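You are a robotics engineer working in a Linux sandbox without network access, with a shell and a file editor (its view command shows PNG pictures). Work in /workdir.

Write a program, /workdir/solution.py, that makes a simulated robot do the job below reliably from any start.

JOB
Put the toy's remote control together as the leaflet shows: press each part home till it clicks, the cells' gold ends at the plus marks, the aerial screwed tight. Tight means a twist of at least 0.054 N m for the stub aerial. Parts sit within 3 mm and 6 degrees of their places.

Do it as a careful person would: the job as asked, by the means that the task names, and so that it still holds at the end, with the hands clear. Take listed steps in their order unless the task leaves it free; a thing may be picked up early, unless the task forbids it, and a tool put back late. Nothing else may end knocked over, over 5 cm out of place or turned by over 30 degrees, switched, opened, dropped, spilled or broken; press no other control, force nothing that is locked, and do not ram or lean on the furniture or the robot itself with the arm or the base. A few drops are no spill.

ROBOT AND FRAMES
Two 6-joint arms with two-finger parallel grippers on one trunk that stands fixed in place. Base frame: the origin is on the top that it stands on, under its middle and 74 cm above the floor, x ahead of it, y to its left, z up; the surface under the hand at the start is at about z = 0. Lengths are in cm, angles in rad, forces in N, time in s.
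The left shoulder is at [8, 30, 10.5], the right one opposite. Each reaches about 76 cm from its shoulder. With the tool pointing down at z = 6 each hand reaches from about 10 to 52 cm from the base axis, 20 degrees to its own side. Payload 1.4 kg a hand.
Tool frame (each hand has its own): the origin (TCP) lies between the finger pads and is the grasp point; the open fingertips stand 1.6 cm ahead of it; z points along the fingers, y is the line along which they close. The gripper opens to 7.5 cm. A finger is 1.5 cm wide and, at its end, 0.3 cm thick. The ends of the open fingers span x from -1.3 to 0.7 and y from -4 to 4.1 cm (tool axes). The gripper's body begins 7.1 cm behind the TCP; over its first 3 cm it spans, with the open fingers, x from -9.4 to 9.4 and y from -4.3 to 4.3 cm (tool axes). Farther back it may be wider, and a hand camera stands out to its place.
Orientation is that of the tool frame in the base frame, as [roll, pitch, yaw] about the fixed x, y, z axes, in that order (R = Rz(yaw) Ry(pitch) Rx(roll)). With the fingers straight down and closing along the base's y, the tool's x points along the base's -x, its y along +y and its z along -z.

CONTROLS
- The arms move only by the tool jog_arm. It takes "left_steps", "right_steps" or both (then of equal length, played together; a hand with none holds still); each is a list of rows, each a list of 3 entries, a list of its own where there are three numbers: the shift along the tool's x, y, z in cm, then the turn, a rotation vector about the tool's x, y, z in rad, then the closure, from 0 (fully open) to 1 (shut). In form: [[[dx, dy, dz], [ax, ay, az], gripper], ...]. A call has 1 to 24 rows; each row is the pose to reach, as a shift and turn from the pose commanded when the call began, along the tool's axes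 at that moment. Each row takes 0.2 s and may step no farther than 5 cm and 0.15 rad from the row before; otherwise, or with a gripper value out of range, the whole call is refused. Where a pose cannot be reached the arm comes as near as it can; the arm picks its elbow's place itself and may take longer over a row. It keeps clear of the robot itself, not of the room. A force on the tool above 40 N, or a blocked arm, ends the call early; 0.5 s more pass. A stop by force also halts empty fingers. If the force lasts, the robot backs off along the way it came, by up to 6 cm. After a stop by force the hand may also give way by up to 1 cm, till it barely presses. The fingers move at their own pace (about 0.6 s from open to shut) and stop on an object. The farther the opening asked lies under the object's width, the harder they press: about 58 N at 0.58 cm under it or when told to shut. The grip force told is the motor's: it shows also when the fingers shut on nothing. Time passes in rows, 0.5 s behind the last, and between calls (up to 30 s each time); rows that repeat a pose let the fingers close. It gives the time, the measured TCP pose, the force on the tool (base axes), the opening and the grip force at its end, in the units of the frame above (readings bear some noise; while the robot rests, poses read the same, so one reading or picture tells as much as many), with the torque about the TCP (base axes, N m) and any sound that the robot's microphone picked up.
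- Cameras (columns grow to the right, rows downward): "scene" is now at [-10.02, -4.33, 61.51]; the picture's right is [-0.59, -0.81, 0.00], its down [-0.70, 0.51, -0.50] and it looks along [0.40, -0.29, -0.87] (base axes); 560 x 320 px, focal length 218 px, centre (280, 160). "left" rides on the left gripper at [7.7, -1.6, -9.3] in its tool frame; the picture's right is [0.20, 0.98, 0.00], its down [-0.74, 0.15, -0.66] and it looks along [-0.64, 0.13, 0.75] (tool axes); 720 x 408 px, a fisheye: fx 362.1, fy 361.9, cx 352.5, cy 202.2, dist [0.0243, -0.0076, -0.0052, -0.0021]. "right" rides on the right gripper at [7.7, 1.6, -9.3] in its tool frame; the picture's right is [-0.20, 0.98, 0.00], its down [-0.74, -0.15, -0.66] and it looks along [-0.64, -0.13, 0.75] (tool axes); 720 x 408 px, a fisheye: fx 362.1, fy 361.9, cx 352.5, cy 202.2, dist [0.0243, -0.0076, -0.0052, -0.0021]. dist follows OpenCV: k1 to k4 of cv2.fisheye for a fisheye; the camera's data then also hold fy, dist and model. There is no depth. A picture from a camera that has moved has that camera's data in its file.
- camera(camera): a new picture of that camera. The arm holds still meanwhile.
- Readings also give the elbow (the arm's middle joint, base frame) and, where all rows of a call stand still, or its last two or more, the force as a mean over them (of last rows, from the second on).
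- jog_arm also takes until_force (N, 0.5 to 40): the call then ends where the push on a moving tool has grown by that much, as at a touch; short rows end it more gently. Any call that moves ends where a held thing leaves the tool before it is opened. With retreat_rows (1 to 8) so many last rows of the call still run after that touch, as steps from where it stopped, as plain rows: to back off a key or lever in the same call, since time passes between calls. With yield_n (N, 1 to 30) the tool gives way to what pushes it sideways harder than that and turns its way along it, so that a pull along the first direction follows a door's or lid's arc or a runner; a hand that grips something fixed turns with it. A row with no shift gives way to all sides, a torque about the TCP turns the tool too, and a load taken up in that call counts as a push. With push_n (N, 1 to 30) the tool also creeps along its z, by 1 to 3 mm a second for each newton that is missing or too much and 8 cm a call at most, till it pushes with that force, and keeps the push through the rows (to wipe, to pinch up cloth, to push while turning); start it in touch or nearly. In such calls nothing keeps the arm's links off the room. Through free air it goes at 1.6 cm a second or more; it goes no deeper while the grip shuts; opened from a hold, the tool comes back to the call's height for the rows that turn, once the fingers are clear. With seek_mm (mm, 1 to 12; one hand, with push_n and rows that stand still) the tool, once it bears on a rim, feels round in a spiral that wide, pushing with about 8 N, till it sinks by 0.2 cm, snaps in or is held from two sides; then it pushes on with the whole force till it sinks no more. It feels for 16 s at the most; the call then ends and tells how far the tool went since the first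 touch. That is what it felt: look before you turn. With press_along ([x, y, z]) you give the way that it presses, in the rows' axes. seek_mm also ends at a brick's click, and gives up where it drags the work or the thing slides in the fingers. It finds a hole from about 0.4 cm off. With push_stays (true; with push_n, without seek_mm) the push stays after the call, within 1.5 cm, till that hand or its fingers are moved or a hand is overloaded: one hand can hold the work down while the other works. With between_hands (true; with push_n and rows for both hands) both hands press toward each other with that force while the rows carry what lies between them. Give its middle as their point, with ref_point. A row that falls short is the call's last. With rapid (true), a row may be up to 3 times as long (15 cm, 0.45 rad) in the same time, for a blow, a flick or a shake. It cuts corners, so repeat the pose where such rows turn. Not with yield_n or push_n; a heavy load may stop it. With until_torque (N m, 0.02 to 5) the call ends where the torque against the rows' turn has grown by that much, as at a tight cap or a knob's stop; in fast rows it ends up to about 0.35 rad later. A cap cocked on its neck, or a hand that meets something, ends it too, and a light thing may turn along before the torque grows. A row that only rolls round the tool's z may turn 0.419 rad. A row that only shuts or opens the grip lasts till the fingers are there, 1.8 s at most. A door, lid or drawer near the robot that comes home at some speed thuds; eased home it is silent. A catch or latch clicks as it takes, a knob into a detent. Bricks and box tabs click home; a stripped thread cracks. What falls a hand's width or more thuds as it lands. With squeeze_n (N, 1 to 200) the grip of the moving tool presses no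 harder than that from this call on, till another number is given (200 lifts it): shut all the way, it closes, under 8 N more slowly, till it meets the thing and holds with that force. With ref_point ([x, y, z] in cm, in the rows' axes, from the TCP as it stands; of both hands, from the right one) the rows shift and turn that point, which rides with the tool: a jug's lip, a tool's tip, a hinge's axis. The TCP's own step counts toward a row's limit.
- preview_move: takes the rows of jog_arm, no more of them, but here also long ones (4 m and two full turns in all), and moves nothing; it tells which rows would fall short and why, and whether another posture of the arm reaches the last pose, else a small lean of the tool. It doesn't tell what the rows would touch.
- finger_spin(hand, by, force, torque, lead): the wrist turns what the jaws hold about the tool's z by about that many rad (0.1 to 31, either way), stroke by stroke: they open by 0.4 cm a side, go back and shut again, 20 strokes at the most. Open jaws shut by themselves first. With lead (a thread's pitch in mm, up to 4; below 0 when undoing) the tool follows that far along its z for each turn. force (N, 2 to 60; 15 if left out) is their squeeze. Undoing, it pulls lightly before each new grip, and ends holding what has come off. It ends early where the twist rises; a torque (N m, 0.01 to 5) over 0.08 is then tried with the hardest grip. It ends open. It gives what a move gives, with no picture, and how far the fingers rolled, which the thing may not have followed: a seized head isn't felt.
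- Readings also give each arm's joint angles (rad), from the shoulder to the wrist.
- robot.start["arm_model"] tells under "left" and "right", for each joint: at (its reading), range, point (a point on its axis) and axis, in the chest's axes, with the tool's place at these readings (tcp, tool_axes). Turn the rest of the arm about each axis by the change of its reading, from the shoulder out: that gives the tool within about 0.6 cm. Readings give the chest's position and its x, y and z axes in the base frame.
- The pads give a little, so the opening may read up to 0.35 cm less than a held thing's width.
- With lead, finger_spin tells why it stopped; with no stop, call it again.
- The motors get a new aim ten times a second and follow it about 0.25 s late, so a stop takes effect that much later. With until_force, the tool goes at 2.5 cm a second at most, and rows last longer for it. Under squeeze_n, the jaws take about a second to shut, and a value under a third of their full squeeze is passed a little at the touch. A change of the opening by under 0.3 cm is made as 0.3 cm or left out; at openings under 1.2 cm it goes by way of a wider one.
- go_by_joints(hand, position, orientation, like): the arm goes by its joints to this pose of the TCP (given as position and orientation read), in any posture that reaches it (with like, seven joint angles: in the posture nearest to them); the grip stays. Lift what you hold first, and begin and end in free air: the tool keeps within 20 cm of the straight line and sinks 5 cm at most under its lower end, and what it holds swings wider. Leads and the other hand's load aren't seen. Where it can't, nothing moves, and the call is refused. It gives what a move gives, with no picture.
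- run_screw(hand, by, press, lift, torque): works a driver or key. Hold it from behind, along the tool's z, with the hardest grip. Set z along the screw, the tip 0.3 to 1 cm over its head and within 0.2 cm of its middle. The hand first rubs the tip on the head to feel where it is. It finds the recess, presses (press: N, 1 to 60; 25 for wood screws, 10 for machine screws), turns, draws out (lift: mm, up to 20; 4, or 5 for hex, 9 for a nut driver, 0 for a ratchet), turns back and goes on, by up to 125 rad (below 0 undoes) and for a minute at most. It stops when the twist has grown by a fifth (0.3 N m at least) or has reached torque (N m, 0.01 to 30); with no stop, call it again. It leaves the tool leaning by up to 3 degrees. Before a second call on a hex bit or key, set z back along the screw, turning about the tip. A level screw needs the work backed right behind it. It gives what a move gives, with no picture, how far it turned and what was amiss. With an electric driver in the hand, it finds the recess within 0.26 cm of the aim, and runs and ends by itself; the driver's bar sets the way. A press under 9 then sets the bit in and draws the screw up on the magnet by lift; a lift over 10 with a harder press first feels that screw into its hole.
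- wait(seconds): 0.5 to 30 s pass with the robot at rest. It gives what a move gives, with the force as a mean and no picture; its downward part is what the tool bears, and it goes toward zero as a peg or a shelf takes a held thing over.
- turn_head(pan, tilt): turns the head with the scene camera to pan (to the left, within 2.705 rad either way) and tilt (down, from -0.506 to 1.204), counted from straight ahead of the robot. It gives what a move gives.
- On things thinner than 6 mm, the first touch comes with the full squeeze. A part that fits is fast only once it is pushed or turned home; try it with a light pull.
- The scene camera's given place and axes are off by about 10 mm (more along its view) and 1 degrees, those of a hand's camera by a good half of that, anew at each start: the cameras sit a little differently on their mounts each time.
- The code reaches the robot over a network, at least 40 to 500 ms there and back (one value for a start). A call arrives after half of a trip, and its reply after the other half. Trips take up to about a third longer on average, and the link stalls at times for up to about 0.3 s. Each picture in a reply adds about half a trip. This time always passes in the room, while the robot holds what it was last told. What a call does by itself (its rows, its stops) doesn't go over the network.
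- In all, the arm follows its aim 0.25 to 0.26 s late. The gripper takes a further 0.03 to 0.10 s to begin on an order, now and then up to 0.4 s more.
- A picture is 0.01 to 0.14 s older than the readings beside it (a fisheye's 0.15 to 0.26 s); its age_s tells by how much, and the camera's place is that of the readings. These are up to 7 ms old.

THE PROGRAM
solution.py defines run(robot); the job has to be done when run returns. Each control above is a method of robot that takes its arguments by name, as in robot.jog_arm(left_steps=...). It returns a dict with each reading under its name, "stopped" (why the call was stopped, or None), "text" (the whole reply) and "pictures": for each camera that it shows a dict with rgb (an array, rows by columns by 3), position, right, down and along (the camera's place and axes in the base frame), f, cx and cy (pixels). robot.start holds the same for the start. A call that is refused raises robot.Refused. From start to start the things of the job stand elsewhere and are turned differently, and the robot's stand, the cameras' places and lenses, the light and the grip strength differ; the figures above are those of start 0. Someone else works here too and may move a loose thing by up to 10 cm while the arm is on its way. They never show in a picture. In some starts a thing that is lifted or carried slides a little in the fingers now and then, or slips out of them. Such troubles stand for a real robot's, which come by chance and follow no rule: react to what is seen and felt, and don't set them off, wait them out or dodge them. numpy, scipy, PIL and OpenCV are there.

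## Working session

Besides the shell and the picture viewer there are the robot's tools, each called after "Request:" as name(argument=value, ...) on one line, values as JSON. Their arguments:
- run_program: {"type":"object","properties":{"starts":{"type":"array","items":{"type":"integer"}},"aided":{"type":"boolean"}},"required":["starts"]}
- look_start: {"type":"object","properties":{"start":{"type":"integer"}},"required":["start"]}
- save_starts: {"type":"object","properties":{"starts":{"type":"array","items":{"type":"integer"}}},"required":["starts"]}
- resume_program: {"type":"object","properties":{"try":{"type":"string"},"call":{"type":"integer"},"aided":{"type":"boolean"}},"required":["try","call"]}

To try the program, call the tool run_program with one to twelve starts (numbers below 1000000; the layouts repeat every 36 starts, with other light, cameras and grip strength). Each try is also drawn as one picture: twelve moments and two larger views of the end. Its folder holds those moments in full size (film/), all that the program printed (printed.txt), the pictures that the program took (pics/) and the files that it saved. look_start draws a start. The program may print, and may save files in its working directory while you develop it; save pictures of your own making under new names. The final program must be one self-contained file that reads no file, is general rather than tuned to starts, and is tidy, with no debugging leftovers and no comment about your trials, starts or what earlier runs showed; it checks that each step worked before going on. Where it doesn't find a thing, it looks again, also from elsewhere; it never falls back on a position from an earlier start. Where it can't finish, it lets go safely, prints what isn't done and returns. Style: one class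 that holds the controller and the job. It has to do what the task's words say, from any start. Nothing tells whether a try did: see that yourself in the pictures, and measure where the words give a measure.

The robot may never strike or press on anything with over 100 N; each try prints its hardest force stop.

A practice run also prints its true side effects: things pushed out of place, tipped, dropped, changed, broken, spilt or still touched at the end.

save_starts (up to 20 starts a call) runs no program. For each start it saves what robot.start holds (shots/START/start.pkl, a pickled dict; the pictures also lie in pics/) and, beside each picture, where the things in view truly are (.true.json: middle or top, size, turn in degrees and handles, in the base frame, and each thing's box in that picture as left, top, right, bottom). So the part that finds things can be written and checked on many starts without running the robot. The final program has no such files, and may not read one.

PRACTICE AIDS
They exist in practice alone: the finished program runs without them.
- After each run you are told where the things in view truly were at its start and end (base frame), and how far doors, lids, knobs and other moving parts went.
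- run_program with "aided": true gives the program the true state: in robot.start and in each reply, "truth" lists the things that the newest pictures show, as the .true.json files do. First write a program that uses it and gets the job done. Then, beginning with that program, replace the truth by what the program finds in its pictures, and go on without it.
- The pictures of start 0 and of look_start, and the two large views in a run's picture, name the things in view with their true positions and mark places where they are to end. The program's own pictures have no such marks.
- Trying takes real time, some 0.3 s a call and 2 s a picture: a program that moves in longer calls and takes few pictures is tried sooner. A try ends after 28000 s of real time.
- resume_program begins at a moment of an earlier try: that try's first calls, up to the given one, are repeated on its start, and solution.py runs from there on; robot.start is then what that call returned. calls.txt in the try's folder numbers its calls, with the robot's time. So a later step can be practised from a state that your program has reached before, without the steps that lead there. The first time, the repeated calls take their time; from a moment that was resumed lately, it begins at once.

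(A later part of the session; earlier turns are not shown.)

Request:
run_program(starts=[252,253,254,255,256,257,258,259,260,261,262,263], aided=false)

```text
start 252: the program ran to its end; ended at 1472 s after 868 calls; force stops 0; side effects: none; picture: runs/085_start252/film.png
truly, at the start (base frame, cm): remote control case middle [22.7, -13.3, 1.7], turned -19.0 degrees; horn button middle [35.5, -25.3, 0.9], turned -48.0 degrees; battery cell middle [19.0, 7.9, 0.7], turned 19.0 degrees; battery cell middle [29.1, 6.5, 1.3], turned -52.0 degrees; circuit board middle [35.7, 6.9, 2.0], turned -113.0 degrees; lever switch middle [18.0, -26.5, 1.0], turned 47.0 degrees; lever switch middle [29.7, -33.3, 1.0], turned -152.0 degrees; radio module middle [27.1, -43.7, 0.5], turned -19.0 degrees; face cover middle [15.3, -56.9, 0.7], turned 169.0 degrees; lever knob middle [15.5, -44.7, 0.6], turned -28.0 degrees; lever knob middle [23.8, -23.9, 0.6], turned 22.0 degrees; stub aerial middle [27.4, 3.1, 4.2], turned -113.0 degrees; battery cover middle [42.3, -12.7, 0.6], turned 93.0 degrees; parts rest middle [32.4, 7.3, 0.8], turned -113.0 degrees; remote control leaflet middle [61.1, -8.8, 13.3], turned -91.0 degrees; core pin holder middle [31.0, 61.5, 1.0], turned -90.0 degrees
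truly, at the end (base frame, cm): remote control case middle [20.6, -5.5, 1.7], turned -36.0 degrees; horn button middle [21.2, -4.6, 2.2], turned -70.0 degrees; battery cell middle [21.7, -8.7, 1.4], turned -37.0 degrees; battery cell middle [17.2, -5.4, 1.4], turned -35.0 degrees; lever switch middle [24.5, -7.0, 2.7], turned -36.0 degrees; lever switch middle [17.9, -2.1, 2.7], turned -36.0 degrees; face cover middle [21.3, -4.5, 1.9], turned -36.0 degrees; lever knob middle [17.9, -2.2, 3.9], turned -68.0 degrees; lever knob middle [24.5, -7.0, 3.9], turned 19.0 degrees; stub aerial middle [26.7, -8.6, 6.3], turned -16.0 degrees; battery cover middle [19.4, -7.1, 1.8], turned 144.0 degrees; parts rest middle [32.5, 7.3, 0.8], turned -113.0 degrees; core pin holder middle [31.0, 61.5, 1.0], turned -90.0 degrees; remote control leaflet middle [61.1, -8.8, 13.3], turned -91.0 degrees

start 253: the program ran to its end; ended at 1464 s after 991 calls; force stops 0; side effects: none; picture: runs/085_start253/film.png
truly, at the start (base frame, cm): remote control case middle [54.5, -39.1, 1.7], turned 35.0 degrees; horn button middle [32.9, -36.6, 0.9], turned 144.0 degrees; battery cell middle [5.2, -10.7, 0.7], turned 104.0 degrees; battery cell middle [11.3, -2.9, 0.7], turned 18.0 degrees; circuit board middle [15.7, 13.4, 2.0], turned -45.0 degrees; lever switch middle [30.4, -12.9, 1.0], turned -163.0 degrees; lever switch middle [40.7, -14.4, 1.0], turned -44.0 degrees; radio module middle [38.2, -20.1, 0.5], turned -32.0 degrees; face cover middle [22.4, -19.6, 0.7], turned 112.0 degrees; lever knob middle [31.7, 8.8, 0.6], turned 44.0 degrees; lever knob middle [48.1, -17.2, 0.6], turned -165.0 degrees; stub aerial middle [16.1, 4.2, 4.2], turned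 -45.0 degrees; battery cover middle [45.6, -6.2, 0.6], turned -50.0 degrees; parts rest middle [14.1, 10.5, 0.8], turned -45.0 degrees; remote control leaflet middle [52.0, 9.7, 13.3], turned -41.0 degrees
truly, at the end (base frame, cm): remote control case middle [33.8, -4.6, 1.7], turned -70.0 degrees; horn button middle [34.9, -4.2, 2.2], turned 55.0 degrees; lever switch middle [33.5, -0.4, 2.7], turned -159.0 degrees; face cover middle [34.9, -4.2, 1.9], turned -70.0 degrees; lever knob middle [36.3, -8.1, 3.9], turned 12.0 degrees; lever knob middle [33.5, -0.4, 3.9], turned -161.0 degrees; stub aerial middle [37.3, -10.6, 6.3], turned 173.0 degrees; battery cover middle [32.0, -5.3, 1.8], turned -70.0 degrees; remote control leaflet middle [52.0, 9.7, 13.3], turned -41.0 degrees; parts rest middle [14.1, 10.5, 0.8], turned -45.0 degrees

start 254: the program ran to its end; ended at 1667 s after 1027 calls; force stops 0; side effects: none; picture: runs/085_start254/film.png
truly, at the start (base frame, cm): remote control case middle [16.5, 0.7, 1.7], turned -170.0 degrees; horn button middle [32.3, -6.1, 0.9], turned 38.0 degrees; battery cell middle [17.1, 27.1, 1.1], turned 45.0 degrees; battery cell middle [34.4, 26.7, 0.7], turned -111.0 degrees; circuit board middle [27.7, 25.0, 2.0], turned -90.0 degrees; lever switch middle [21.4, -34.9, 1.0], turned 69.0 degrees; lever switch middle [19.6, -23.1, 1.0], turned 117.0 degrees; radio module middle [20.9, -13.3, 0.5], turned 64.0 degrees; face cover middle [45.1, -27.2, 0.7], turned 27.0 degrees; lever knob middle [37.0, 7.5, 0.6], turned -101.0 degrees; lever knob middle [25.6, -33.1, 0.6], turned 22.0 degrees; stub aerial middle [21.5, 18.2, 4.2], turned -90.0 degrees; battery cover middle [7.4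, 14.6, 0.6], turned 32.0 degrees; parts rest middle [24.5, 24.0, 0.8], turned -90.0 degrees; remote control leaflet middle [53.5, 11.1, 13.3], turned -93.0 degrees
truly, at the end (base frame, cm): remote control case middle [21.3, -0.5, 1.7], turned -129.0 degrees; horn button middle [22.2, -1.3, 2.2], turned 45.0 degrees; battery cell middle [18.1, -1.5, 1.4], turned -130.0 degrees; battery cell middle [21.6, 2.8, 1.4], turned -129.0 degrees; lever switch middle [24.8, 1.9, 2.7], turned -129.0 degrees; lever switch middle [19.7, -4.5, 2.7], turned -128.0 degrees; face cover middle [22.3, -1.3, 1.9], turned -129.0 degrees; lever knob middle [19.7, -4.5, 3.9], turned -108.0 degrees; lever knob middle [24.8, 1.9, 3.9], turned -92.0 degrees; stub aerial middle [18.0, -6.6, 6.3], turned -129.0 degrees; battery cover middle [19.8, 0.7, 1.8], turned 51.0 degrees; parts rest middle [24.5, 24.0, 0.8], turned -90.0 degrees; remote control leaflet middle [53.5, 11.1, 13.3], turned -93.0 degrees

start 255: the program ran to its end; ended at 1485 s after 1054 calls; force stops 0; side effects: none; picture: runs/085_start255/film.png
truly, at the start (base frame, cm): remote control case middle [28.4, -9.0, 1.7], turned 103.0 degrees; horn button middle [35.4, -23.2, 0.9], turned 109.0 degrees; battery cell middle [33.7, 15.8, 0.7], turned 147.0 degrees; battery cell middle [45.8, 15.3, 0.7], turned 71.0 degrees; circuit board middle [23.7, 23.2, 2.0], turned -69.0 degrees; lever switch middle [29.7, -21.1, 1.0], turned -51.0 degrees; lever switch middle [21.8, 2.4, 1.0], turned -39.0 degrees; radio module middle [36.7, -27.6, 0.5], turned -155.0 degrees; face cover middle [25.3, -36.3, 0.7], turned 93.0 degrees; stub aerial middle [20.3, 14.6, 4.2], turned -69.0 degrees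; battery cover middle [39.6, -8.9, 0.6], turned 66.0 degrees; parts rest middle [21.1, 21.1, 0.8], turned -69.0 degrees; remote control leaflet middle [61.0, -0.7, 13.3], turned -89.0 degrees; core pin holder middle [31.0, 71.5, 1.0], turned -90.0 degrees
truly, at the end (base frame, cm): remote control case middle [22.4, -2.6, 1.7], turned -49.0 degrees; horn button middle [23.2, -1.9, 2.2], turned -65.0 degrees; battery cell middle [22.8, -6.0, 1.4], turned -51.0 degrees; battery cell middle [19.1, -1.8, 1.4], turned -49.0 degrees; lever switch middle [20.5, 1.2, 2.7], turned -49.0 degrees; lever switch middle [25.9, -4.9, 2.7], turned -49.0 degrees; face cover middle [23.3, -1.8, 1.9], turned -49.0 degrees; lever knob middle [25.9, -4.9, 3.9], turned 64.0 degrees; lever knob middle [20.5, 1.2, 3.9], turned 169.0 degrees; stub aerial middle [27.7, -6.9, 6.3], turned 55.0 degrees; battery cover middle [20.9, -3.9, 1.8], turned 131.0 degrees; parts rest middle [21.1, 21.1, 0.8], turned -69.0 degrees; remote control leaflet middle [61.0, -0.7, 13.3], turned -89.0 degrees; core pin holder middle [31.0, 71.5, 1.0], turned -90.0 degrees

start 256: the program ran to its end; ended at 1606 s after 1008 calls; force stops 0; side effects: none; picture: runs/085_start256/film.png
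truly, at the start (base frame, cm): remote control case middle [32.7, -17.8, 1.7], turned 154.0 degrees; horn button middle [34.6, -51.2, 0.9], turned -162.0 degrees; battery cell middle [5.4, 10.8, 0.7], turned -175.0 degrees; battery cell middle [14.7, 9.2, 0.7], turned 174.0 degrees; circuit board middle [39.7, 7.4, 2.0], turned -79.0 degrees; lever switch middle [13.2, -44.1, 1.0], turned 174.0 degrees; radio module middle [37.8, -32.3, 0.5], turned 77.0 degrees; face cover middle [34.2, -41.8, 0.7], turned 160.0 degrees; lever knob middle [27.4, -27.2, 0.6], turned -77.0 degrees; stub aerial middle [34.9, -0.4, 4.2], turned -79.0 degrees; battery cover middle [15.6, -7.3, 0.6], turned 140.0 degrees; parts rest middle [36.7, 5.9, 0.8], turned -79.0 degrees; remote control leaflet middle [60.1, -9.4, 13.3], turned -94.0 degrees; core pin holder middle [31.0, 61.5, 1.0], turned -90.0 degrees
truly, at the end (base frame, cm): remote control case middle [25.3, -3.0, 1.7], turned -74.0 degrees; horn button middle [26.4, -2.7, 2.2], turned 78.0 degrees; battery cell middle [22.8, -0.8, 1.4], turned -73.0 degrees; lever switch middle [25.3, 1.3, 2.7], turned 16.0 degrees; face cover middle [26.5, -2.7, 1.9], turned -74.0 degrees; lever knob middle [25.3, 1.3, 3.9], turned -82.0 degrees; lever knob middle [27.5, -6.6, 3.9], turned -16.0 degrees; stub aerial middle [28.3, -9.2, 6.3], turned -17.0 degrees; battery cover middle [23.5, -3.5, 1.8], turned 106.0 degrees; parts rest middle [36.7, 5.9, 0.8], turned -79.0 degrees; remote control leaflet middle [60.1, -9.4, 13.3], turned -94.0 degrees

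start 257: the program ran to its end; ended at 1975 s after 1139 calls; force stops 0; side effects: none; picture: runs/085_start257/film.png
truly, at the start (base frame, cm): remote control case middle [40.0, -24.9, 1.7], turned -17.0 degrees; horn button middle [20.5, -51.1, 0.9], turned -10.0 degrees; battery cell middle [9.4, 7.1, 0.7], turned 15.0 degrees; battery cell middle [17.9, 5.5, 0.7], turned 104.0 degrees; circuit board middle [40.3, 10.7, 2.0], turned -102.0 degrees; lever switch middle [22.2, -5.9, 1.0], turned 124.0 degrees; lever switch middle [12.2, -11.9, 1.0], turned 27.0 degrees; radio module middle [26.4, -1.4, 0.5], turned 11.0 degrees; face cover middle [22.5, -19.5, 0.7], turned -163.0 degrees; lever knob middle [32.8, -49.4, 0.6], turned -115.0 degrees; lever knob middle [46.0, -39.4, 0.6], turned -9.0 degrees; stub aerial middle [32.8, 5.4, 4.2], turned -102.0 degrees; battery cover middle [39.7, -8.0, 0.6], turned -75.0 degrees; remote control leaflet middle [60.9, -23.4, 13.3], turned -88.0 degrees; parts rest middle [37.0, 10.4, 0.8], turned -102.0 degrees; core pin holder middle [31.0, 61.5, 1.0], turned -90.0 degrees
truly, at the end (base frame, cm): remote control case middle [16.0, 16.3, 1.7], turned -5.0 degrees; horn button middle [16.1, 17.4, 2.2], turned -26.0 degrees; lever switch middle [20.2, 17.0, 2.7], turned 84.0 degrees; lever switch middle [12.0, 17.8, 2.7], turned -97.0 degrees; face cover middle [16.1, 17.4, 1.9], turned -5.0 degrees; lever knob middle [12.0, 17.8, 3.9], turned 134.0 degrees; lever knob middle [20.2, 17.0, 3.9], turned 27.0 degrees; stub aerial middle [22.9, 16.8, 6.3], turned -85.0 degrees; battery cover middle [15.8, 14.3, 1.8], turned -5.0 degrees; parts rest middle [37.0, 10.4, 0.8], turned -102.0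 degrees; remote control leaflet middle [60.9, -23.4, 13.3], turned -88.0 degrees

start 258: the program ran to its end; ended at 1657 s after 1037 calls; force stops 0; side effects: none; picture: runs/085_start258/film.png
truly, at the start (base frame, cm): remote control case middle [34.8, -11.3, 1.7], turned 161.0 degrees; horn button middle [41.9, -30.6, 0.9], turned 179.0 degrees; battery cell middle [10.8, 10.3, 0.7], turned 93.0 degrees; battery cell middle [23.6, 23.3, 0.7], turned -90.0 degrees; circuit board middle [34.7, 8.0, 2.0], turned -91.0 degrees; lever switch middle [34.2, -45.6, 1.0], turned 33.0 degrees; lever switch middle [46.1, -17.7, 1.0], turned 61.0 degrees; radio module middle [14.2, -9.5, 0.5], turned 159.0 degrees; face cover middle [31.7, -33.7, 0.7], turned 130.0 degrees; stub aerial middle [28.4, 1.3, 4.2], turned -91.0 degrees; battery cover middle [44.8, 6.4, 0.6], turned -96.0 degrees; remote control leaflet middle [60.3, -14.0, 13.3], turned -90.0 degrees; parts rest middle [31.5, 7.0, 0.8], turned -91.0 degrees; core pin holder middle [31.0, 61.5, 1.0], turned -90.0 degrees
truly, at the end (base frame, cm): remote control case middle [19.2, 0.6, 1.7], turned -71.0 degrees; horn button middle [20.3, 1.0, 2.2], turned 38.0 degrees; lever switch middle [18.9, 4.9, 2.7], turned -71.0 degrees; lever switch middle [21.6, -2.9, 2.7], turned 20.0 degrees; face cover middle [20.3, 1.0, 1.9], turned -71.0 degrees; lever knob middle [18.9, 4.9, 3.9], turned -38.0 degrees; lever knob middle [21.6, -2.9, 3.9], turned -60.0 degrees; stub aerial middle [22.6, -5.4, 6.3], turned -118.0 degrees; battery cover middle [17.4, 0.0, 1.8], turned -71.0 degrees; parts rest middle [31.5, 7.0, 0.8], turned -91.0 degrees; core pin holder middle [31.0, 61.5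, 1.0], turned -90.0 degrees; remote control leaflet middle [60.3, -14.0, 13.3], turned -90.0 degrees

start 259: the program ran to its end; ended at 1341 s after 954 calls; force stops 0; side effects: none; picture: runs/085_start259/film.png
truly, at the start (base frame, cm): remote control case middle [11.5, -11.5, 1.7], turned -102.0 degrees; horn button middle [22.0, -17.2, 0.9], turned 2.0 degrees; battery cell middle [17.3, 6.2, 0.7], turned 130.0 degrees; battery cell middle [10.1, 17.1, 0.7], turned 84.0 degrees; circuit board middle [39.4, 20.6, 2.0], turned -101.0 degrees; lever switch middle [33.4, 0.9, 1.0], turned 47.0 degrees; lever switch middle [34.4, -15.3, 1.0], turned 138.0 degrees; radio module middle [25.6, -33.5, 0.5], turned -117.0 degrees; face cover middle [42.9, -26.8, 0.7], turned 110.0 degrees; stub aerial middle [32.0, 15.2, 4.2], turned -101.0 degrees; battery cover middle [39.8, -1.7, 0.6], turned -105.0 degrees; parts rest middle [36.0, 20.3, 0.8], turned -101.0 degrees; remote control leaflet middle [61.9, -0.4, 13.3], turned -89.0 degrees; core pin holder middle [31.0, 71.5, 1.0], turned -90.0 degrees
truly, at the end (base frame, cm): remote control case middle [22.5, -11.7, 1.7], turned 166.0 degrees; horn button middle [22.2, -12.8, 2.2], turned -11.0 degrees; battery cell middle [25.6, -10.6, 1.4], turned 165.0 degrees; lever switch middle [26.2, -13.8, 2.7], turned -103.0 degrees; lever switch middle [18.2, -11.9, 2.7], turned -104.0 degrees; face cover middle [22.2, -12.9, 1.9], turned 166.0 degrees; lever knob middle [18.2, -11.8, 3.9], turned -135.0 degrees; lever knob middle [26.2, -13.9, 3.9], turned 154.0 degrees; stub aerial middle [15.6, -11.3, 6.3], turned -6.0 degrees; battery cover middle [22.9, -9.9, 1.8], turned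 166.0 degrees; parts rest middle [36.0, 20.3, 0.8], turned -101.0 degrees; remote control leaflet middle [61.9, -0.4, 13.3], turned -89.0 degrees

start 260: the program ran to its end; ended at 1401 s after 977 calls; force stops 0; side effects: none; picture: runs/085_start260/film.png
truly, at the start (base frame, cm): remote control case middle [32.0, 0.1, 1.7], turned -40.0 degrees; horn button middle [23.8, 16.9, 0.9], turned -116.0 degrees; battery cell middle [13.5, 24.4, 0.7], turned -153.0 degrees; battery cell middle [25.0, 32.7, 1.3], turned 4.0 degrees; circuit board middle [32.9, 31.6, 2.0], turned -89.0 degrees; lever switch middle [26.4, 11.2, 1.0], turned -22.0 degrees; lever switch middle [25.7, -13.7, 1.0], turned -167.0 degrees; radio module middle [23.3, -20.4, 0.5], turned -75.0 degrees; face cover middle [13.8, -10.3, 0.7], turned 160.0 degrees; lever knob middle [38.9, -10.5, 0.6], turned -136.0 degrees; lever knob middle [35.0, -9.6, 0.6], turned -168.0 degrees; stub aerial middle [26.9, 24.7, 4.2], turned -89.0 degrees; battery cover middle [43.9, 20.1, 0.6], turned 96.0 degrees; parts rest middle [29.8, 30.5, 0.8], turned -89.0 degrees; remote control leaflet middle [60.2, 3.4, 13.3], turned -91.0 degrees
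truly, at the end (base frame, cm): remote control case middle [32.1, 3.7, 1.7], turned -41.0 degrees; horn button middle [32.8, 4.6, 2.2], turned -127.0 degrees; battery cell middle [32.9, 0.5, 1.4], turned -41.0 degrees; battery cell middle [28.7, 4.1, 1.4], turned -43.0 degrees; lever switch middle [35.9, 1.9, 2.7], turned -41.0 degrees; lever switch middle [29.7, 7.3, 2.7], turned -41.0 degrees; face cover middle [32.9, 4.6, 1.9], turned -41.0 degrees; lever knob middle [29.7, 7.3, 3.9], turned 132.0 degrees; lever knob middle [35.9, 1.9, 3.9], turned -165.0 degrees; stub aerial middle [38.0, 0.2, 6.3], turned 28.0 degrees; battery cover middle [30.8, 2.3, 1.8], turned 139.0 degrees; parts rest middle [29.8, 30.5, 0.8], turned -89.0 degrees; remote control leaflet middle [60.2, 3.4, 13.3], turned -91.0 degrees

start 261: the program ran to its end; ended at 1759 s after 954 calls; force stops 0; side effects: none; picture: runs/085_start261/film.png
truly, at the start (base frame, cm): remote control case middle [31.5, 22.4, 1.7], turned -5.0 degrees; horn button middle [28.7, -7.6, 0.9], turned -26.0 degrees; battery cell middle [8.9, 48.8, 0.7], turned 153.0 degrees; battery cell middle [22.6, 35.1, 0.7], turned 139.0 degrees; circuit board middle [37.6, 41.4, 2.0], turned -82.0 degrees; lever switch middle [14.7, 7.6, 1.0], turned 41.0 degrees; lever switch middle [23.9, -16.0, 1.0], turned -122.0 degrees; radio module middle [41.9, 3.6, 0.5], turned -110.0 degrees; face cover middle [29.3, -27.1, 0.7], turned 110.0 degrees; lever knob middle [18.9, -6.6, 0.6], turned 66.0 degrees; stub aerial middle [32.4, 33.8, 4.2], turned -82.0 degrees; battery cover middle [31.7, 10.1, 0.6], turned -20.0 degrees; parts rest middle [34.6, 40.0, 0.8], turned -82.0 degrees; remote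 control leaflet middle [56.9, 21.8, 13.3], turned -88.0 degrees
truly, at the end (base frame, cm): remote control case middle [28.7, -0.4, 1.7], turned -39.0 degrees; horn button middle [29.4, 0.5, 2.2], turned -74.0 degrees; lever switch middle [26.2, 3.1, 2.7], turned -38.0 degrees; face cover middle [29.4, 0.5, 1.9], turned -39.0 degrees; lever knob middle [32.6, -2.1, 3.9], turned -36.0 degrees; lever knob middle [26.2, 3.1, 3.9], turned 66.0 degrees; stub aerial middle [34.7, -3.8, 6.3], turned 43.0 degrees; battery cover middle [27.5, -1.9, 1.8], turned -39.0 degrees; parts rest middle [34.6, 40.0, 0.8], turned -82.0 degrees; remote control leaflet middle [56.9, 21.8, 13.3], turned -88.0 degrees

start 262: the program ran to its end; ended at 1714 s after 906 calls; force stops 0; side effects: none; picture: runs/085_start262/film.png
truly, at the start (base frame, cm): remote control case middle [17.1, 1.3, 1.7], turned -169.0 degrees; horn button middle [26.2, -9.3, 0.9], turned -1.0 degrees; battery cell middle [37.2, 32.3, 1.3], turned -25.0 degrees; battery cell middle [16.3, 20.4, 0.7], turned 76.0 degrees; circuit board middle [43.2, 25.4, 2.0], turned -92.0 degrees; lever switch middle [29.7, -17.0, 1.0], turned 57.0 degrees; lever switch middle [28.9, 17.9, 1.0], turned 54.0 degrees; radio module middle [47.6, -9.4, 0.5], turned -47.0 degrees; face cover middle [33.6, -30.0, 0.7], turned -166.0 degrees; lever knob middle [36.5, -11.9, 0.6], turned -179.0 degrees; stub aerial middle [36.7, 18.9, 4.2], turned -92.0 degrees; battery cover middle [40.9, -1.1, 0.6], turned -88.0 degrees; parts rest middle [39.9, 24.5, 0.8], turned -92.0 degrees; remote control leaflet middle [61.2, 5.5, 13.3], turned -88.0 degrees
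truly, at the end (base frame, cm): remote control case middle [21.5, 0.8, 1.7], turned -38.0 degrees; horn button middle [22.2, 1.7, 2.2], turned -1.0 degrees; lever switch middle [25.4, -0.8, 2.7], turned -38.0 degrees; lever switch middle [19.0, 4.3, 2.7], turned 52.0 degrees; face cover middle [22.2, 1.8, 1.9], turned -38.0 degrees; lever knob middle [25.4, -0.8, 3.9], turned 178.0 degrees; lever knob middle [19.0, 4.3, 3.9], turned 152.0 degrees; stub aerial middle [27.6, -2.4, 6.3], turned 37.0 degrees; battery cover middle [20.3, -0.7, 1.8], turned -38.0 degrees; parts rest middle [39.9, 24.5, 0.8], turned -92.0 degrees; remote control leaflet middle [61.2, 5.5, 13.3], turned -88.0 degrees

start 263: the program ran to its end; ended at 1945 s after 1024 calls; force stops 0; side effects: none; picture: runs/085_start263/film.png
truly, at the start (base frame, cm): remote control case middle [22.9, 5.6, 1.7], turned 3.0 degrees; battery cell middle [17.4, 19.7, 0.7], turned -22.0 degrees; battery cell middle [14.7, 24.4, 0.7], turned 160.0 degrees; circuit board middle [37.3, 21.3, 2.0], turned -125.0 degrees; lever switch middle [31.1, -3.8, 1.0], turned 107.0 degrees; lever switch middle [19.0, -15.3, 1.0], turned 163.0 degrees; radio module middle [17.8, -19.8, 0.5], turned 111.0 degrees; face cover middle [31.2, -32.1, 0.7], turned 16.0 degrees; lever knob middle [30.2, -15.8, 0.6], turned 153.0 degrees; lever knob middle [39.7, -38.9, 0.6], turned 100.0 degrees; stub aerial middle [28.3, 19.2, 4.2], turned -125.0 degrees; battery cover middle [45.0, -11.3, 0.6], turned -115.0 degrees; parts rest middle [34.1, 22.3, 0.8], turned -125.0 degrees; remote control leaflet middle [61.5, -3.8, 13.3], turned -91.0 degrees; core pin holder middle [31.0, 71.5, 1.0],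 turned -90.0 degrees
truly, at the end (base frame, cm): remote control case middle [21.9, -4.4, 1.7], turned -54.0 degrees; horn button middle [22.8, -3.8, 2.2], turned -16.0 degrees; battery cell middle [22.0, -7.8, 1.4], turned -55.0 degrees; battery cell middle [18.7, -3.3, 1.4], turned -55.0 degrees; lever switch middle [25.3, -7.1, 2.7], turned -54.0 degrees; lever switch middle [20.4, -0.5, 2.7], turned -54.0 degrees; face cover middle [22.9, -3.7, 1.9], turned -54.0 degrees; lever knob middle [25.3, -7.1, 3.9], turned 84.0 degrees; lever knob middle [20.4, -0.5, 3.9], turned 34.0 degrees; stub aerial middle [26.9, -9.2, 6.3], turned 134.0 degrees; battery cover middle [20.4, -5.6, 1.8], turned -54.0 degrees; parts rest middle [34.1, 22.3, 0.8], turned -125.0 degrees; remote control leaflet middle [61.5, -3.8, 13.3], turned -91.0 degrees
```

```bash
cd /workdir && for s in 252 253 254 255 256 257 258 259 260 261 262 263; do echo "== $s"; cat runs/085_start$s/printed.txt | head -5; done; ls runs/085_start252; cp solution.py clean_085.py
```

```text
== 252
== 253
== 254
== 255
== 256
== 257
== 258
== 259
== 260
== 261
== 262
== 263
calls.txt
film
film.png
pics
printed.txt
solution.py
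```

View /workdir/runs/085_start257/film.png

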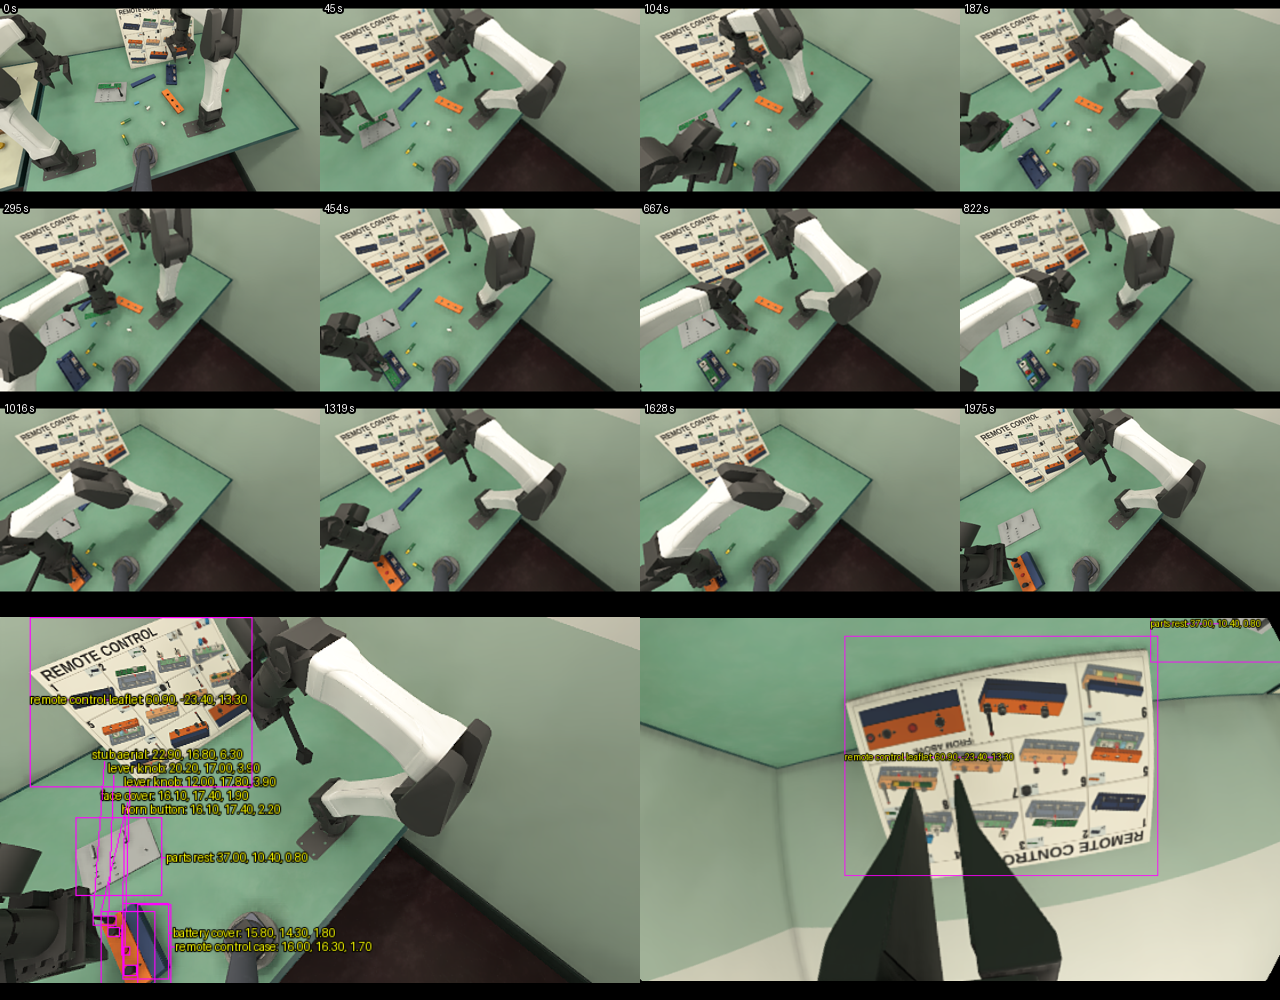

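```bash
cd /workdir && cat src/c_vision.py src/d_arm.py
```

```text
# ---------------------------------------------------------------- finding parts in pictures

def pixel_grid(lens, step=1):
    return np.dstack(np.meshgrid(np.arange(0, lens.size[0], step), np.arange(0, lens.size[1], step)))


def table_colour(picture):
    """The colour of the table top before the robot, which serves as the white balance."""
    lens = lens_of(picture)
    ground = on_plane(lens, camera_of(picture), pixel_grid(lens, 3))
    rgb = picture["rgb"][::3, ::3].astype(float) + 4
    near = (abs(ground[..., 0] - 25) < 18) & (abs(ground[..., 1]) < 38)
    rgb = rgb[near & (rgb[..., 1] > 1.15 * rgb[..., 0]) & (rgb[..., 1] > 45)]
    hues = np.log(rgb[:, [0, 2]] / rgb[:, 1:2])
    typical = np.median(hues, 0)
    for radius in (0.1, 0.06, 0.04):
        alike = np.linalg.norm(hues - typical, axis=1) < radius
        typical = np.median(hues[alike], 0) if alike.any() else typical
    return np.exp([typical[0], 0, typical[1]]) * np.percentile(rgb[:, 1], 60)


def develop(picture, white, camera):
    """A picture with each pixel's odds of showing each of the colours."""
    ratio = ((picture["rgb"] + 4.0) / white).astype(np.float32)
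    logs = np.log(cv2.GaussianBlur(ratio, (0, 0), 0.6))
    light, red, blue = logs.mean(2), logs[..., 0] - logs[..., 1], logs[..., 2] - logs[..., 1]
    odds = np.zeros((STEEL + 1,) + light.shape, np.float32)
    for tag, l, r, b, spread in TONES:
        misfit = ((light - l) / 0.3) ** 2 + ((red - r) ** 2 + (blue - b) ** 2) / spread ** 2
        odds[tag] = np.maximum(odds[tag], (1 + misfit / 6) ** -4)
    odds /= odds.sum(0) + 0.002
    odds[STEEL] = odds[PALE] + odds[DARK]
    return Rec(lens=lens_of(picture), camera=camera, odds=odds, image=np.sqrt(ratio), light=light,
               hidden=np.zeros(light.shape, bool))


def paint(shot, solids, T, grow=2):
    """The pixels that the solids cover; T places them in the camera's frame."""
    mask = np.zeros(shot.light.shape, np.uint8)
    for s in solids:
        points = carry(T, np.vstack([s.low, s.high, (s.low + s.high) / 2]))
        points = points[points[:, 2] > 0.5]
        if len(points) > 2:
            cv2.fillConvexPoly(mask, cv2.convexHull(project(shot.lens, points).round().astype(np.int32)), 1)
    return cv2.dilate(mask, np.ones((2 * grow + 1,) * 2, np.uint8)) > 0


def look_up(shot, pixels):
    """Rows and columns of the pixels, and whether anything can be seen there."""
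    columns, rows = np.moveaxis(np.clip(pixels.round(), 0, shot.lens.size - 1).astype(int), -1, 0)
    return rows, columns, in_frame(shot.lens, pixels, 0) & ~shot.hidden[rows, columns]


def probes_of(solids, T, count, others=()):
    """Points on what shows of a body and on a rim around it, with their tags (-1: rim) and weights."""
    corners = carry(T, corners_of(solids))
    ahead = unit(corners.mean(0))
    across = unit(np.cross(EY, ahead))
    axes = np.array([across, np.cross(ahead, across), ahead])
    seen = corners @ axes.T
    seen = np.clip(seen[:, :2] / np.maximum(seen[:, 2:], 1.0), -0.8, 0.8)
    step = np.sqrt(ConvexHull(seen).volume / count)
    ticks = [np.arange(low - 3 * step, high + 3 * step, step) for low, high in zip(seen.min(0), seen.max(0))]
    grid = np.dstack(np.meshgrid(*ticks))
    rays = unit(np.dstack([grid, np.ones(grid.shape[:2])]).reshape(-1, 3) @ axes)
    depth, tags, _, bodies = cast([(solids, T)], rays)
    inside = (bodies == 0).reshape(grid.shape[:2])
    gap, nearest = distance_transform_edt(~inside, return_indices=True)
    depth = depth.reshape(inside.shape)[tuple(nearest)].ravel()
    keep = (gap.ravel() < 2.3) & (cast(others, rays)[0] > depth)
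    keep |= not keep.any()
    tags = np.where(bodies == 0, tags, -1)[keep]
    weights = 1 / np.sqrt(np.bincount(tags + 1)[tags + 1] + 3)
    return Rec(points=carry(inverse(T), rays[keep] * depth[keep, None]), tags=tags, weights=weights / weights.sum())


def likeness(shot, probes, colours, poses, doubt=0.3):
    """How well the picture's colours agree with a body at each of the poses, from -1 to 1."""
    points = probes.points @ poses[:, :3, :3].transpose(0, 2, 1) + poses[:, None, :3, 3]
    rows, columns, shown = look_up(shot, project(shot.lens, points))
    own = sum(shot.odds[colour, rows, columns] for colour in colours)
    agree = np.where(probes.tags < 0, 1 - own, shot.odds[probes.tags, rows, columns])
    weights = probes.weights * shown
    return ((2 * agree - 1) * weights).sum(1) / ((1 - doubt) * weights.sum(1) + doubt)


def search(shot, solids, colours, T, shifts, turns=(0.0,), count=200):
    """The best of the poses that the shifts (camera's axes) and the turns about its own z make of T."""
    found = []
    for turn in turns:
        turned = T @ flat(0, 0, 0, turn)
        poses = np.repeat(turned[None], len(shifts), 0)
        poses[:, :3, 3] += shifts
        scores = likeness(shot, probes_of(solids, turned, count), colours, poses)
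        found.append((scores.max(), poses[scores.argmax()]))
    return max(found, key=lambda entry: entry[0])


def lattice(axes, reach, steps):
    """Shifts along the axes (columns), in so many steps to each side up to each reach."""
    ticks = [np.arange(-n, n + 1) * r / max(n, 1) for r, n in zip(reach, steps)]
    return np.stack(np.meshgrid(*ticks), -1).reshape(-1, 3) @ axes.T


def visible_edges(shot, solids, T, others, spacing):
    """The body's edge points that show, with their pixels, normals and the tags on either side."""
    points, directions = edge_points(solids, inverse(T)[:3, 3], spacing)
    seen = carry(T, points)
    pixels = project(shot.lens, seen)
    normals = unit(project(shot.lens, seen + 0.01 * directions @ T[:3, :3].T) - pixels)[:, ::-1] * (1, -1)
    keep = in_frame(shot.lens, pixels, 3) & look_up(shot, pixels)[2]
    points, seen, pixels, normals = points[keep], seen[keep], pixels[keep], normals[keep]
    rays = [unit(seen)] + [rays_of(shot.lens, pixels + side * normals) for side in (-0.7, 0.7)]
    depth, tags, faces, bodies = [np.reshape(a, (3, len(points)) + a.shape[1:])
                                  for a in cast([(solids, T)] + list(others), np.vstack(rays))]
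    depth = np.minimum(depth, 1e3)
    grazed = abs((faces[0] * rays[0]).sum(1)) < 0.2
    keep = depth[0] > np.linalg.norm(seen, axis=1) - np.where(grazed, 0.2, 0.03)
    keep &= (tags[1] != tags[2]) | ((faces[1] * faces[2]).sum(1) < 0.9) | (abs(depth[1] - depth[2]) > 0.3)
    keep &= (bodies[1:] == 0).any(0)
    tags = tags[1:, keep]
    contrast = (tags[0] != tags[1]) & ~((tags.max(0) == STEEL) & np.isin(tags.min(0), (PALE, DARK)))
    return Rec(points=points[keep], pixels=pixels[keep], normals=normals[keep], tags=tags, contrast=contrast)


def match(shot, edges, span):
    """How far along its normal each edge lies in the picture, and how sure that is."""
    steps = np.arange(-span - 1.5, span + 1.51, 0.25)
    line = edges.pixels[:, None] + steps[:, None] * edges.normals[:, None]
    along = (edges.normals[:, ::-1] * (1, -1))[:, None]
    profile = sum(sample(shot.image, line + k * along) for k in (-1, 0, 1)) / 3
    slope = np.linalg.norm(profile[:, 4:] - profile[:, :-4], axis=2)
    slope = cv2.GaussianBlur(slope, (7, 1), 1.5, sigmaY=0.01)[:, 3:-3]
    steps, line = steps[6:-6], line[:, 6:-6]
    odds = []
    for side in (-1.6, 1.6):
        rows, columns, _ = look_up(shot, line + side * edges.normals[:, None])
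        odds.append([shot.odds[tags[:, None], rows, columns] for tags in edges.tags])
    gains = [np.where(edges.contrast[:, None], odds[k][k] - odds[1 - k][k], 0.4 * odds[k][k]) for k in (0, 1)]
    colour = np.clip(np.maximum(*gains) + 0.3 * np.minimum(*gains), 0, 1)
    middle = slope[:, 1:-1]
    peak = (middle > slope[:, :-2]) & (middle >= slope[:, 2:]) & (middle > 0.015)
    sure = np.minimum(middle / 0.06, 1) * (0.15 + 0.85 * colour) * peak
    best = (sure * np.sqrt(middle) * np.exp(-(steps / span) ** 2)).argmax(1)
    index = np.arange(len(best))
    before, at, after = slope[index, best], slope[index, best + 1], slope[index, best + 2]
    shift = steps[best] + 0.125 * (before - after) / np.minimum(before - 2 * at + after, -1e-9)
    return np.where(sure[index, best] > 0, shift, 0), sure[index, best]


def belief(T, sigmas, axes=None):
    """A pose with its information matrix; the sigmas are along the axes (columns), else along its own."""
    turn = np.kron(np.eye(2), np.eye(3) if axes is None else axes.T @ T[:3, :3])
    return Rec(pose=T, information=turn.T @ np.diag(1 / np.square(sigmas)) @ turn)


def edge_equations(lens, T, edges, targets):
    """The edges' distances from their targets and how these change as T is nudged."""
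    seen = carry(T, edges.points)
    pixels = project(lens, seen)
    slopes = np.stack([((project(lens, seen + 1e-3 * axis) - pixels) * edges.normals).sum(1) * 1e3
                       for axis in T[:3, :3].T], 1)
    return ((pixels - targets) * edges.normals).sum(1), np.c_[slopes, np.cross(edges.points, slopes)]


def fit(views, T, prior, spans=(6, 4, 2.5, 1.5)):
    """Fits a body's pose in the camera's frame to its edges; each view is a shot, the solids and what else is there."""
    for span in spans:
        matches = []
        for shot, solids, others in views:
            edges = visible_edges(shot, solids, T, others, np.linalg.norm(T[:3, 3]) * 2.5 / shot.lens.focal[0])
            if len(edges.points) >= 8:
                shift, sure = match(shot, edges, span)
                matches.append((shot.lens, edges, edges.pixels + shift[:, None] * edges.normals, sure))
        if not matches:
            return Rec(pose=T, information=np.zeros((6, 6)), quality=0.0, count=0)
        sure = np.concatenate([m[3] for m in matches])
        for _ in range(4):
            misses, slopes = map(np.concatenate, zip(*[edge_equations(m[0], T, m[1], m[2]) for m in matches]))
            weights = sure / (1 + (misses / (span / 3)) ** 2)
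            weights *= min(1.0, 60 / (weights.sum() + 1e-9)) / 0.4 ** 2
            information = slopes.T @ (slopes * weights[:, None])
            pull = slopes.T @ (weights * misses) + prior.information @ offset(prior.pose, T)
            T = nudge(T, -np.linalg.solve(information + prior.information, pull))
    contrast = np.concatenate([m[1].contrast for m in matches])
    found = (abs(misses) < 1.0) & (sure > 0.25)
    return Rec(pose=T, information=information, quality=found[contrast].sum() / (contrast.sum() + 5), count=found.sum())


def blobs(shot, colours, least):
    """The pixels of each patch of these colours."""
    mask = ((sum(shot.odds[colour] for colour in colours) > 0.5) & ~shot.hidden).astype(np.uint8)
    joined = cv2.morphologyEx(mask, cv2.MORPH_CLOSE, np.ones((3, 3), np.uint8))
    count, labels, stats, _ = cv2.connectedComponentsWithStats(joined)
    return [np.argwhere(labels == k)[:, ::-1] for k in range(1, count) if stats[k, cv2.CC_STAT_AREA] >= least]


# ---------------------------------------------------------------- the room

GROUND = np.dstack(np.meshgrid(np.arange(-40, 125), np.arange(-115, 100), [0], indexing="ij")).astype(float)


def box_solid(T, low, high):
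    return moved(T, [block(*np.add(low, high)[:2] / 2, *np.subtract(high, low)[:2], low[2], high[2], DARK)])[0]


def ground_view(shot):
    """For each cell of the ground: 1 where the picture shows bare table, -1 where something else, 0 where nothing."""
    points = carry(inverse(shot.camera), GROUND)
    rows, columns, shown = look_up(shot, project(shot.lens, points))
    return (2 * shot.odds[TABLE, rows, columns] - 1) * (shown & (points[..., 2] > 1))


def table_frame(bare):
    """The middle of the table top, with x pointing away from the robot, and its half sizes."""
    mask = cv2.morphologyEx((bare > 0.2).astype(np.uint8), cv2.MORPH_OPEN, np.ones((4, 4), np.uint8))
    _, labels, stats, _ = cv2.connectedComponentsWithStats(mask)
    areas = stats[:, cv2.CC_STAT_AREA]
    cells = GROUND[(mask > 0) & (areas[labels] > 60)][:, :2]
    middle, size, angle = cv2.minAreaRect(cells.astype(np.float32))
    yaw = wrap(np.radians(angle) + PI / 2 * (size[0] > size[1]), PI)
    return flat(*middle, 0, yaw), np.sort(size) / 2 + 0.5


def leaflet_frame(bare, ahead):
    """The middle of the leaflet's foot, with x pointing to its back: an edge 42 cm long with bare table around it."""
    offsets = np.dstack(np.meshgrid(np.arange(-28, 29), np.arange(-28, 29), [0], indexing="ij"))
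    found = []
    for yaw in ahead + np.arange(-0.8, 0.8, 0.02):
        x, y, _ = np.moveaxis(offsets @ rotation(yaw * EZ), -1, 0)
        inside = np.clip(np.minimum(x, 21 - abs(y)), -1, 1)
        pattern = -inside * (abs(x) < 4) * (abs(y) < 25) - 0.2 * (x >= 4) * (x < 12) * (abs(y) < 18)
        scores = cv2.filter2D(bare, -1, pattern, borderType=cv2.BORDER_CONSTANT)
        found.append((scores.max(), flat(*GROUND.reshape(-1, 3)[scores.argmax()], yaw)))
    return max(found, key=lambda entry: entry[0])[1]


# ---------------------------------------------------------------- the arms

HANDS = ("left", "right")
JOINTS = [0, 1, 3, 4, 5, 6]
AXES = np.array([EZ, EY, EY, EY, -EX, -EZ])
STIFFNESS = np.array([8000, 8000, 8000, 1000, 1000, 1000])  # N cm per rad
OFFSETS = np.array([0.011, 0.009, 0.011, 0.052, 0.033, 0.04])  # how far the joints' readings tend to be off


def turns_about(axis, angles):
    cross = np.cross(np.eye(3), axis)
    angles = np.asarray(angles, float)[..., None, None]
    return np.eye(3) + np.sin(angles) * cross + (1 - np.cos(angles)) * cross @ cross


def link_motions(points, axes, changes):
    """How each link moves when the joints turn by the changes; any leading axes are kept."""
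    motions, total = [], np.eye(4)
    for point, axis, angles in zip(points, axes, np.moveaxis(changes, -1, 0)):
        step = np.zeros(np.shape(angles) + (4, 4))
        step[..., :3, :3] = turns_about(axis, angles)
        step[..., :3, 3] = point - step[..., :3, :3] @ point
        step[..., 3, 3] = 1
        total = total @ step
        motions.append(total)
    return np.stack(motions, -3)


def arm_of(model, chest):
    """An arm's geometry, taken at the posture in which it points ahead with the tool straight down."""
    at = np.array(model["at"])[JOINTS]
    ranges = np.array(model["range"])[JOINTS]
    home = np.array([0, at[1], at[2], PI - at[1] - at[2], PI / 2, 0])
    points = np.array(model["point"])[JOINTS] + chest
    motions = link_motions(points, unit(np.array(model["axis"])[JOINTS]), home - at)
    points = np.array([carry(motion, point) for motion, point in zip(motions, points)])
    tool = pose(carry(motions[5], np.array(model["tcp"]) + chest), DOWN)
    points[:, 1] = tool[1, 3] = points[0, 1]
    points[4] = points[5] = points[5, 0], points[0, 1], points[4, 2]
    shoulder, elbow, wrist, centre = points[1:5]
    corner = elbow + 6 * rotation(-1.33 * EY) @ unit(wrist - elbow)
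    balls = [(0, shoulder - 1.5 * EZ, 4.5)]
    balls += [(1, shoulder + share * (elbow - shoulder), radius) for share, radius in
              ((0.07, 4.1), (0.2, 3.4), (0.35, 3.4), (0.5, 3.4), (0.65, 3.6), (0.8, 4.0), (1, 5.0))]
    balls += [(2, corner + share * (wrist - corner), 4.2) for share in (0, 0.2, 0.4, 0.6, 0.8)]
    balls += [(3, wrist, 4.2), (3, centre + 5 * EX, 4.0), (4, centre, 4.0)]
    links, centres, radii = map(np.array, zip(*balls))
    arm = Rec(home=home, points=points, tool=tool, low=ranges[:, 0], high=ranges[:, 1],
              links=links, centres=centres, radii=radii, bias=np.zeros(6), shift=np.zeros(3))
    errors = np.diag(np.r_[OFFSETS, 0.15, 0.15, 0.2])
    errors[6:, :6] = -jacobian(arm, home, tool[:3, 3])[:3] * OFFSETS
    arm.prior = arm.spread = errors @ errors.T
    return arm


def correct(arm, step):
    """Adds to an arm's errors: the offsets of its joints and a shift of the whole, which about cancel at home."""
    arm.bias, arm.shift = arm.bias + step[:6], arm.shift + step[6:]
    arm.points, arm.centres, arm.tool = arm.points + step[6:], arm.centres + step[6:], shifted(arm.tool, step[6:])


def forward(arm, joints):
    return link_motions(arm.points, AXES, joints - arm.home)[..., 5, :, :] @ arm.tool


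def backward(arm, tools):
    """The joint angles that give the tool poses, elbow up; NaN where they are too far."""
    base, centre = arm.points[[0, 4]]
    spot = tools[..., :3, :3] @ carry(inverse(arm.tool), centre) + tools[..., :3, 3] - base
    yaw = np.arctan2(spot[..., 1], spot[..., 0])
    M = turns_about(EZ, -yaw) @ tools[..., :3, :3] @ DOWN
    pitch = np.arctan2(M[..., 0, 2], M[..., 2, 2])
    lean, roll = np.arcsin(np.clip(M[..., 1, 2], -1, 1)), -np.arctan2(M[..., 1, 0], M[..., 1, 1])
    start, upper, fore, last = [link[2] + 1j * link[0] for link in np.diff(arm.points[:5], axis=0)]
    goal = spot[..., 2] + 1j * np.hypot(spot[..., 0], spot[..., 1]) - start - last * np.exp(1j * pitch)
    cosine = (abs(goal) ** 2 - abs(upper) ** 2 - abs(fore) ** 2) / (2 * abs(upper * fore))
    bend = np.where(abs(cosine) <= 1, np.arccos(np.clip(cosine, -1, 1)), np.nan) - np.angle(fore / upper)
    with np.errstate(invalid="ignore"):
        swing = np.angle(goal / (upper + fore * np.exp(1j * bend)))
    return arm.home + np.stack([yaw, swing, bend, wrap(pitch - swing - bend), lean, roll], -1)


def leeway(arm, joints):
    """How far true joint angles stay inside the joints' ranges."""
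    read = joints - arm.bias
    return np.nan_to_num(np.minimum(read - arm.low, arm.high - read).min(-1), nan=-1.0)


def jacobian(arm, joints, point):
    """Shift of a point that rides with the tool and turn of the tool, in the base's axes, for each joint."""
    motions = link_motions(arm.points, AXES, joints - arm.home)
    axes = np.einsum("kij,kj->ki", motions[:, :3, :3], AXES)
    pivots = np.einsum("kij,kj->ki", motions[:, :3, :3], arm.points) + motions[:, :3, 3]
    return np.c_[np.cross(axes, point - pivots), axes].T


def sensitivity(arm, joints, point):
    """The same for each of the arm's errors."""
    return np.c_[jacobian(arm, joints, point), np.eye(6, 3)]


def tool_of(reading, hand):
    return pose(reading[hand + "_position"], Rotation.from_euler("xyz", reading[hand + "_orientation"]).as_matrix())


def hand_balls(hand, opening):
    """Balls (centre and radius, in the tool's frame) around the gripper and its camera, and along the fingers."""
    side = 1 if hand == "right" else -1
    body = [(-4.4, 0, -13, 3.8), (7.9, 1.6 * side, -9.6, 2.0), (4.6, side, -11, 1.5), (1.5, 0.5 * side, -11.5, 1.8)]
    body += [(x, y, -9, 2.6) for x in (-7, -4.2, -1.4) for y in (-2.4, 2.4)]
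    fingers = []
    for y in (1, -1):
        body += [(x, y * (opening / 2 + 1.3), -5.8, 1.6) for x in (-5.6, -3.2, -0.6)]
        for z, radius in ((1.45, 0.15), (1.0, 0.2), (0.4, 0.25), (-0.3, 0.3), (-1.2, 0.4), (-2.3, 0.6), (-3.7, 0.9)):
            far = -0.4 - 0.9 * (TIP - z)
            fingers += [(x, y * (opening / 2 + radius), z, radius) for x in np.linspace(far + radius, 0.72 - radius, 4)]
    return np.array(body), np.array(fingers)


def arm_balls(arm, joints):
    motions = link_motions(arm.points, AXES, joints - arm.home)
    links = motions[..., arm.links, :, :]
    return (links[..., :3, :3] @ arm.centres[..., None])[..., 0] + links[..., :3, 3], motions[..., 5, :, :] @ arm.tool


def carry_all(poses, points):
    return points @ np.swapaxes(poses[..., :3, :3], -1, -2) + poses[..., None, :3, 3]


def box_gaps(boxes, points):
    """The distance of each point from the nearest of the boxes (pose, low corner, high corner)."""
    gaps = np.full(points.shape[:-1], np.inf)
    for T, low, high in boxes:
        beyond = abs(carry(inverse(T), points) - np.add(high, low) / 2) - np.subtract(high, low) / 2
        gaps = np.minimum(gaps, np.linalg.norm(np.maximum(beyond, 0), axis=-1) + np.minimum(beyond.max(-1), 0))
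    return gaps


def column(T, low, high):
    """A box drawn out upward and downward, for gaps as seen from above."""
    return flat(*T[:2, 3], 0, yaw_of(T)), (*low[:2], -99), (*high[:2], 99)


def ball_gaps(centres, radii, others, other_radii):
    squares = (centres ** 2).sum(-1)[..., None] + (others ** 2).sum(-1)[..., None, :]
    squares = squares - 2 * centres @ np.swapaxes(others, -1, -2)
    return (np.sqrt(np.maximum(squares, 0)) - radii[:, None] - other_radii).min((-1, -2))


def glide(start, goal, count):
    """Poses on the straight way between two poses, the first one left out."""
    turn = rotvec(goal[:3, :3] @ start[:3, :3].T)
    return np.array([pose(start[:3, 3] + share * (goal[:3, 3] - start[:3, 3]), rotation(share * turn) @ start[:3, :3])
                     for share in np.arange(1, count + 1) / count])


def within_reach(arm, tool):
    """The tool leant outward about its fingertips, as little as the wrist needs."""
    tips = pose(carry(tool, TIP * EZ))
    axis = unit(np.cross(tips[:3, 3] - arm.points[0], EZ))
    tools = np.array([tips @ pose(turn=lean * axis) @ inverse(tips) @ tool for lean in np.arange(0, 0.45, 0.05)])
    return tools[np.argmax(leeway(arm, backward(arm, tools)) > 0.02)]


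def paced(poses, stride):
    """Rows along a dense path that keep within a row's limits and begin and end gently."""
    steps = np.array([offset(a, b) for a, b in zip(poses, poses[1:])])
    effort = np.maximum(np.linalg.norm(steps[:, :3], axis=1) / stride, np.linalg.norm(steps[:, 3:], axis=1) / 0.13)
    total = np.r_[0, np.cumsum(effort + 1e-9)]
    count = int(np.ceil(total[-1] + min(total[-1], 1.5)))
    pace = np.minimum(1, (np.minimum(np.arange(count), np.arange(count)[::-1]) + 1) / 2.5)
    rows = []
    for along in np.cumsum(pace) / pace.sum() * total[-1]:
        k = min(np.searchsorted(total, along) - 1, len(steps) - 1)
        rows.append(nudge(poses[k], steps[k] * (along - total[k]) / (total[k + 1] - total[k])))
    return rows


def solve_errors(arms, sightings):
    """Fits both arms' errors and their spread to the sightings of parts that lie flat."""
    groups = sorted({s.group for s in sightings})
    size, blocks = 18 + 3 * len(groups), {hand: slice(9 * k, 9 * k + 9) for k, hand in enumerate(HANDS)}
    lying = {}
    for _ in range(3):
        H, pull = 1e-3 * np.eye(size), np.zeros(size)
        for hand, block in blocks.items():
            H[block, block] = np.linalg.inv(arms[hand].prior)
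            pull[block] = H[block, block] @ np.r_[arms[hand].bias, arms[hand].shift]
        for s in reversed(sightings):
            joints = s.joints + arms[s.hand].bias
            seen = forward(arms[s.hand], joints) @ s.in_tool
            rest = lying.setdefault(s.group, flat(*seen[:2, 3], s.height, yaw_of(seen)))
            miss = offset(rest, seen)
            J = np.zeros((6, size))
            J[:, blocks[s.hand]] = np.kron(np.eye(2), rest[:3, :3].T) @ sensitivity(arms[s.hand], joints, seen[:3, 3])
            J[[0, 1, 5], 18 + 3 * groups.index(s.group) + np.arange(3)] = -1
            weight = s.information / (1 + miss @ s.information @ miss / 30)
            H += J.T @ weight @ J
            pull += J.T @ weight @ miss
        spread = np.linalg.inv(H)
        step = -spread @ pull
        for hand, block in blocks.items():
            correct(arms[hand], step[block])
            arms[hand].spread = spread[block, block]
        for group, (x, y, yaw) in zip(groups, step[18:].reshape(-1, 3)):
            lying[group] = lying[group] @ flat(x, y, 0, yaw)
```

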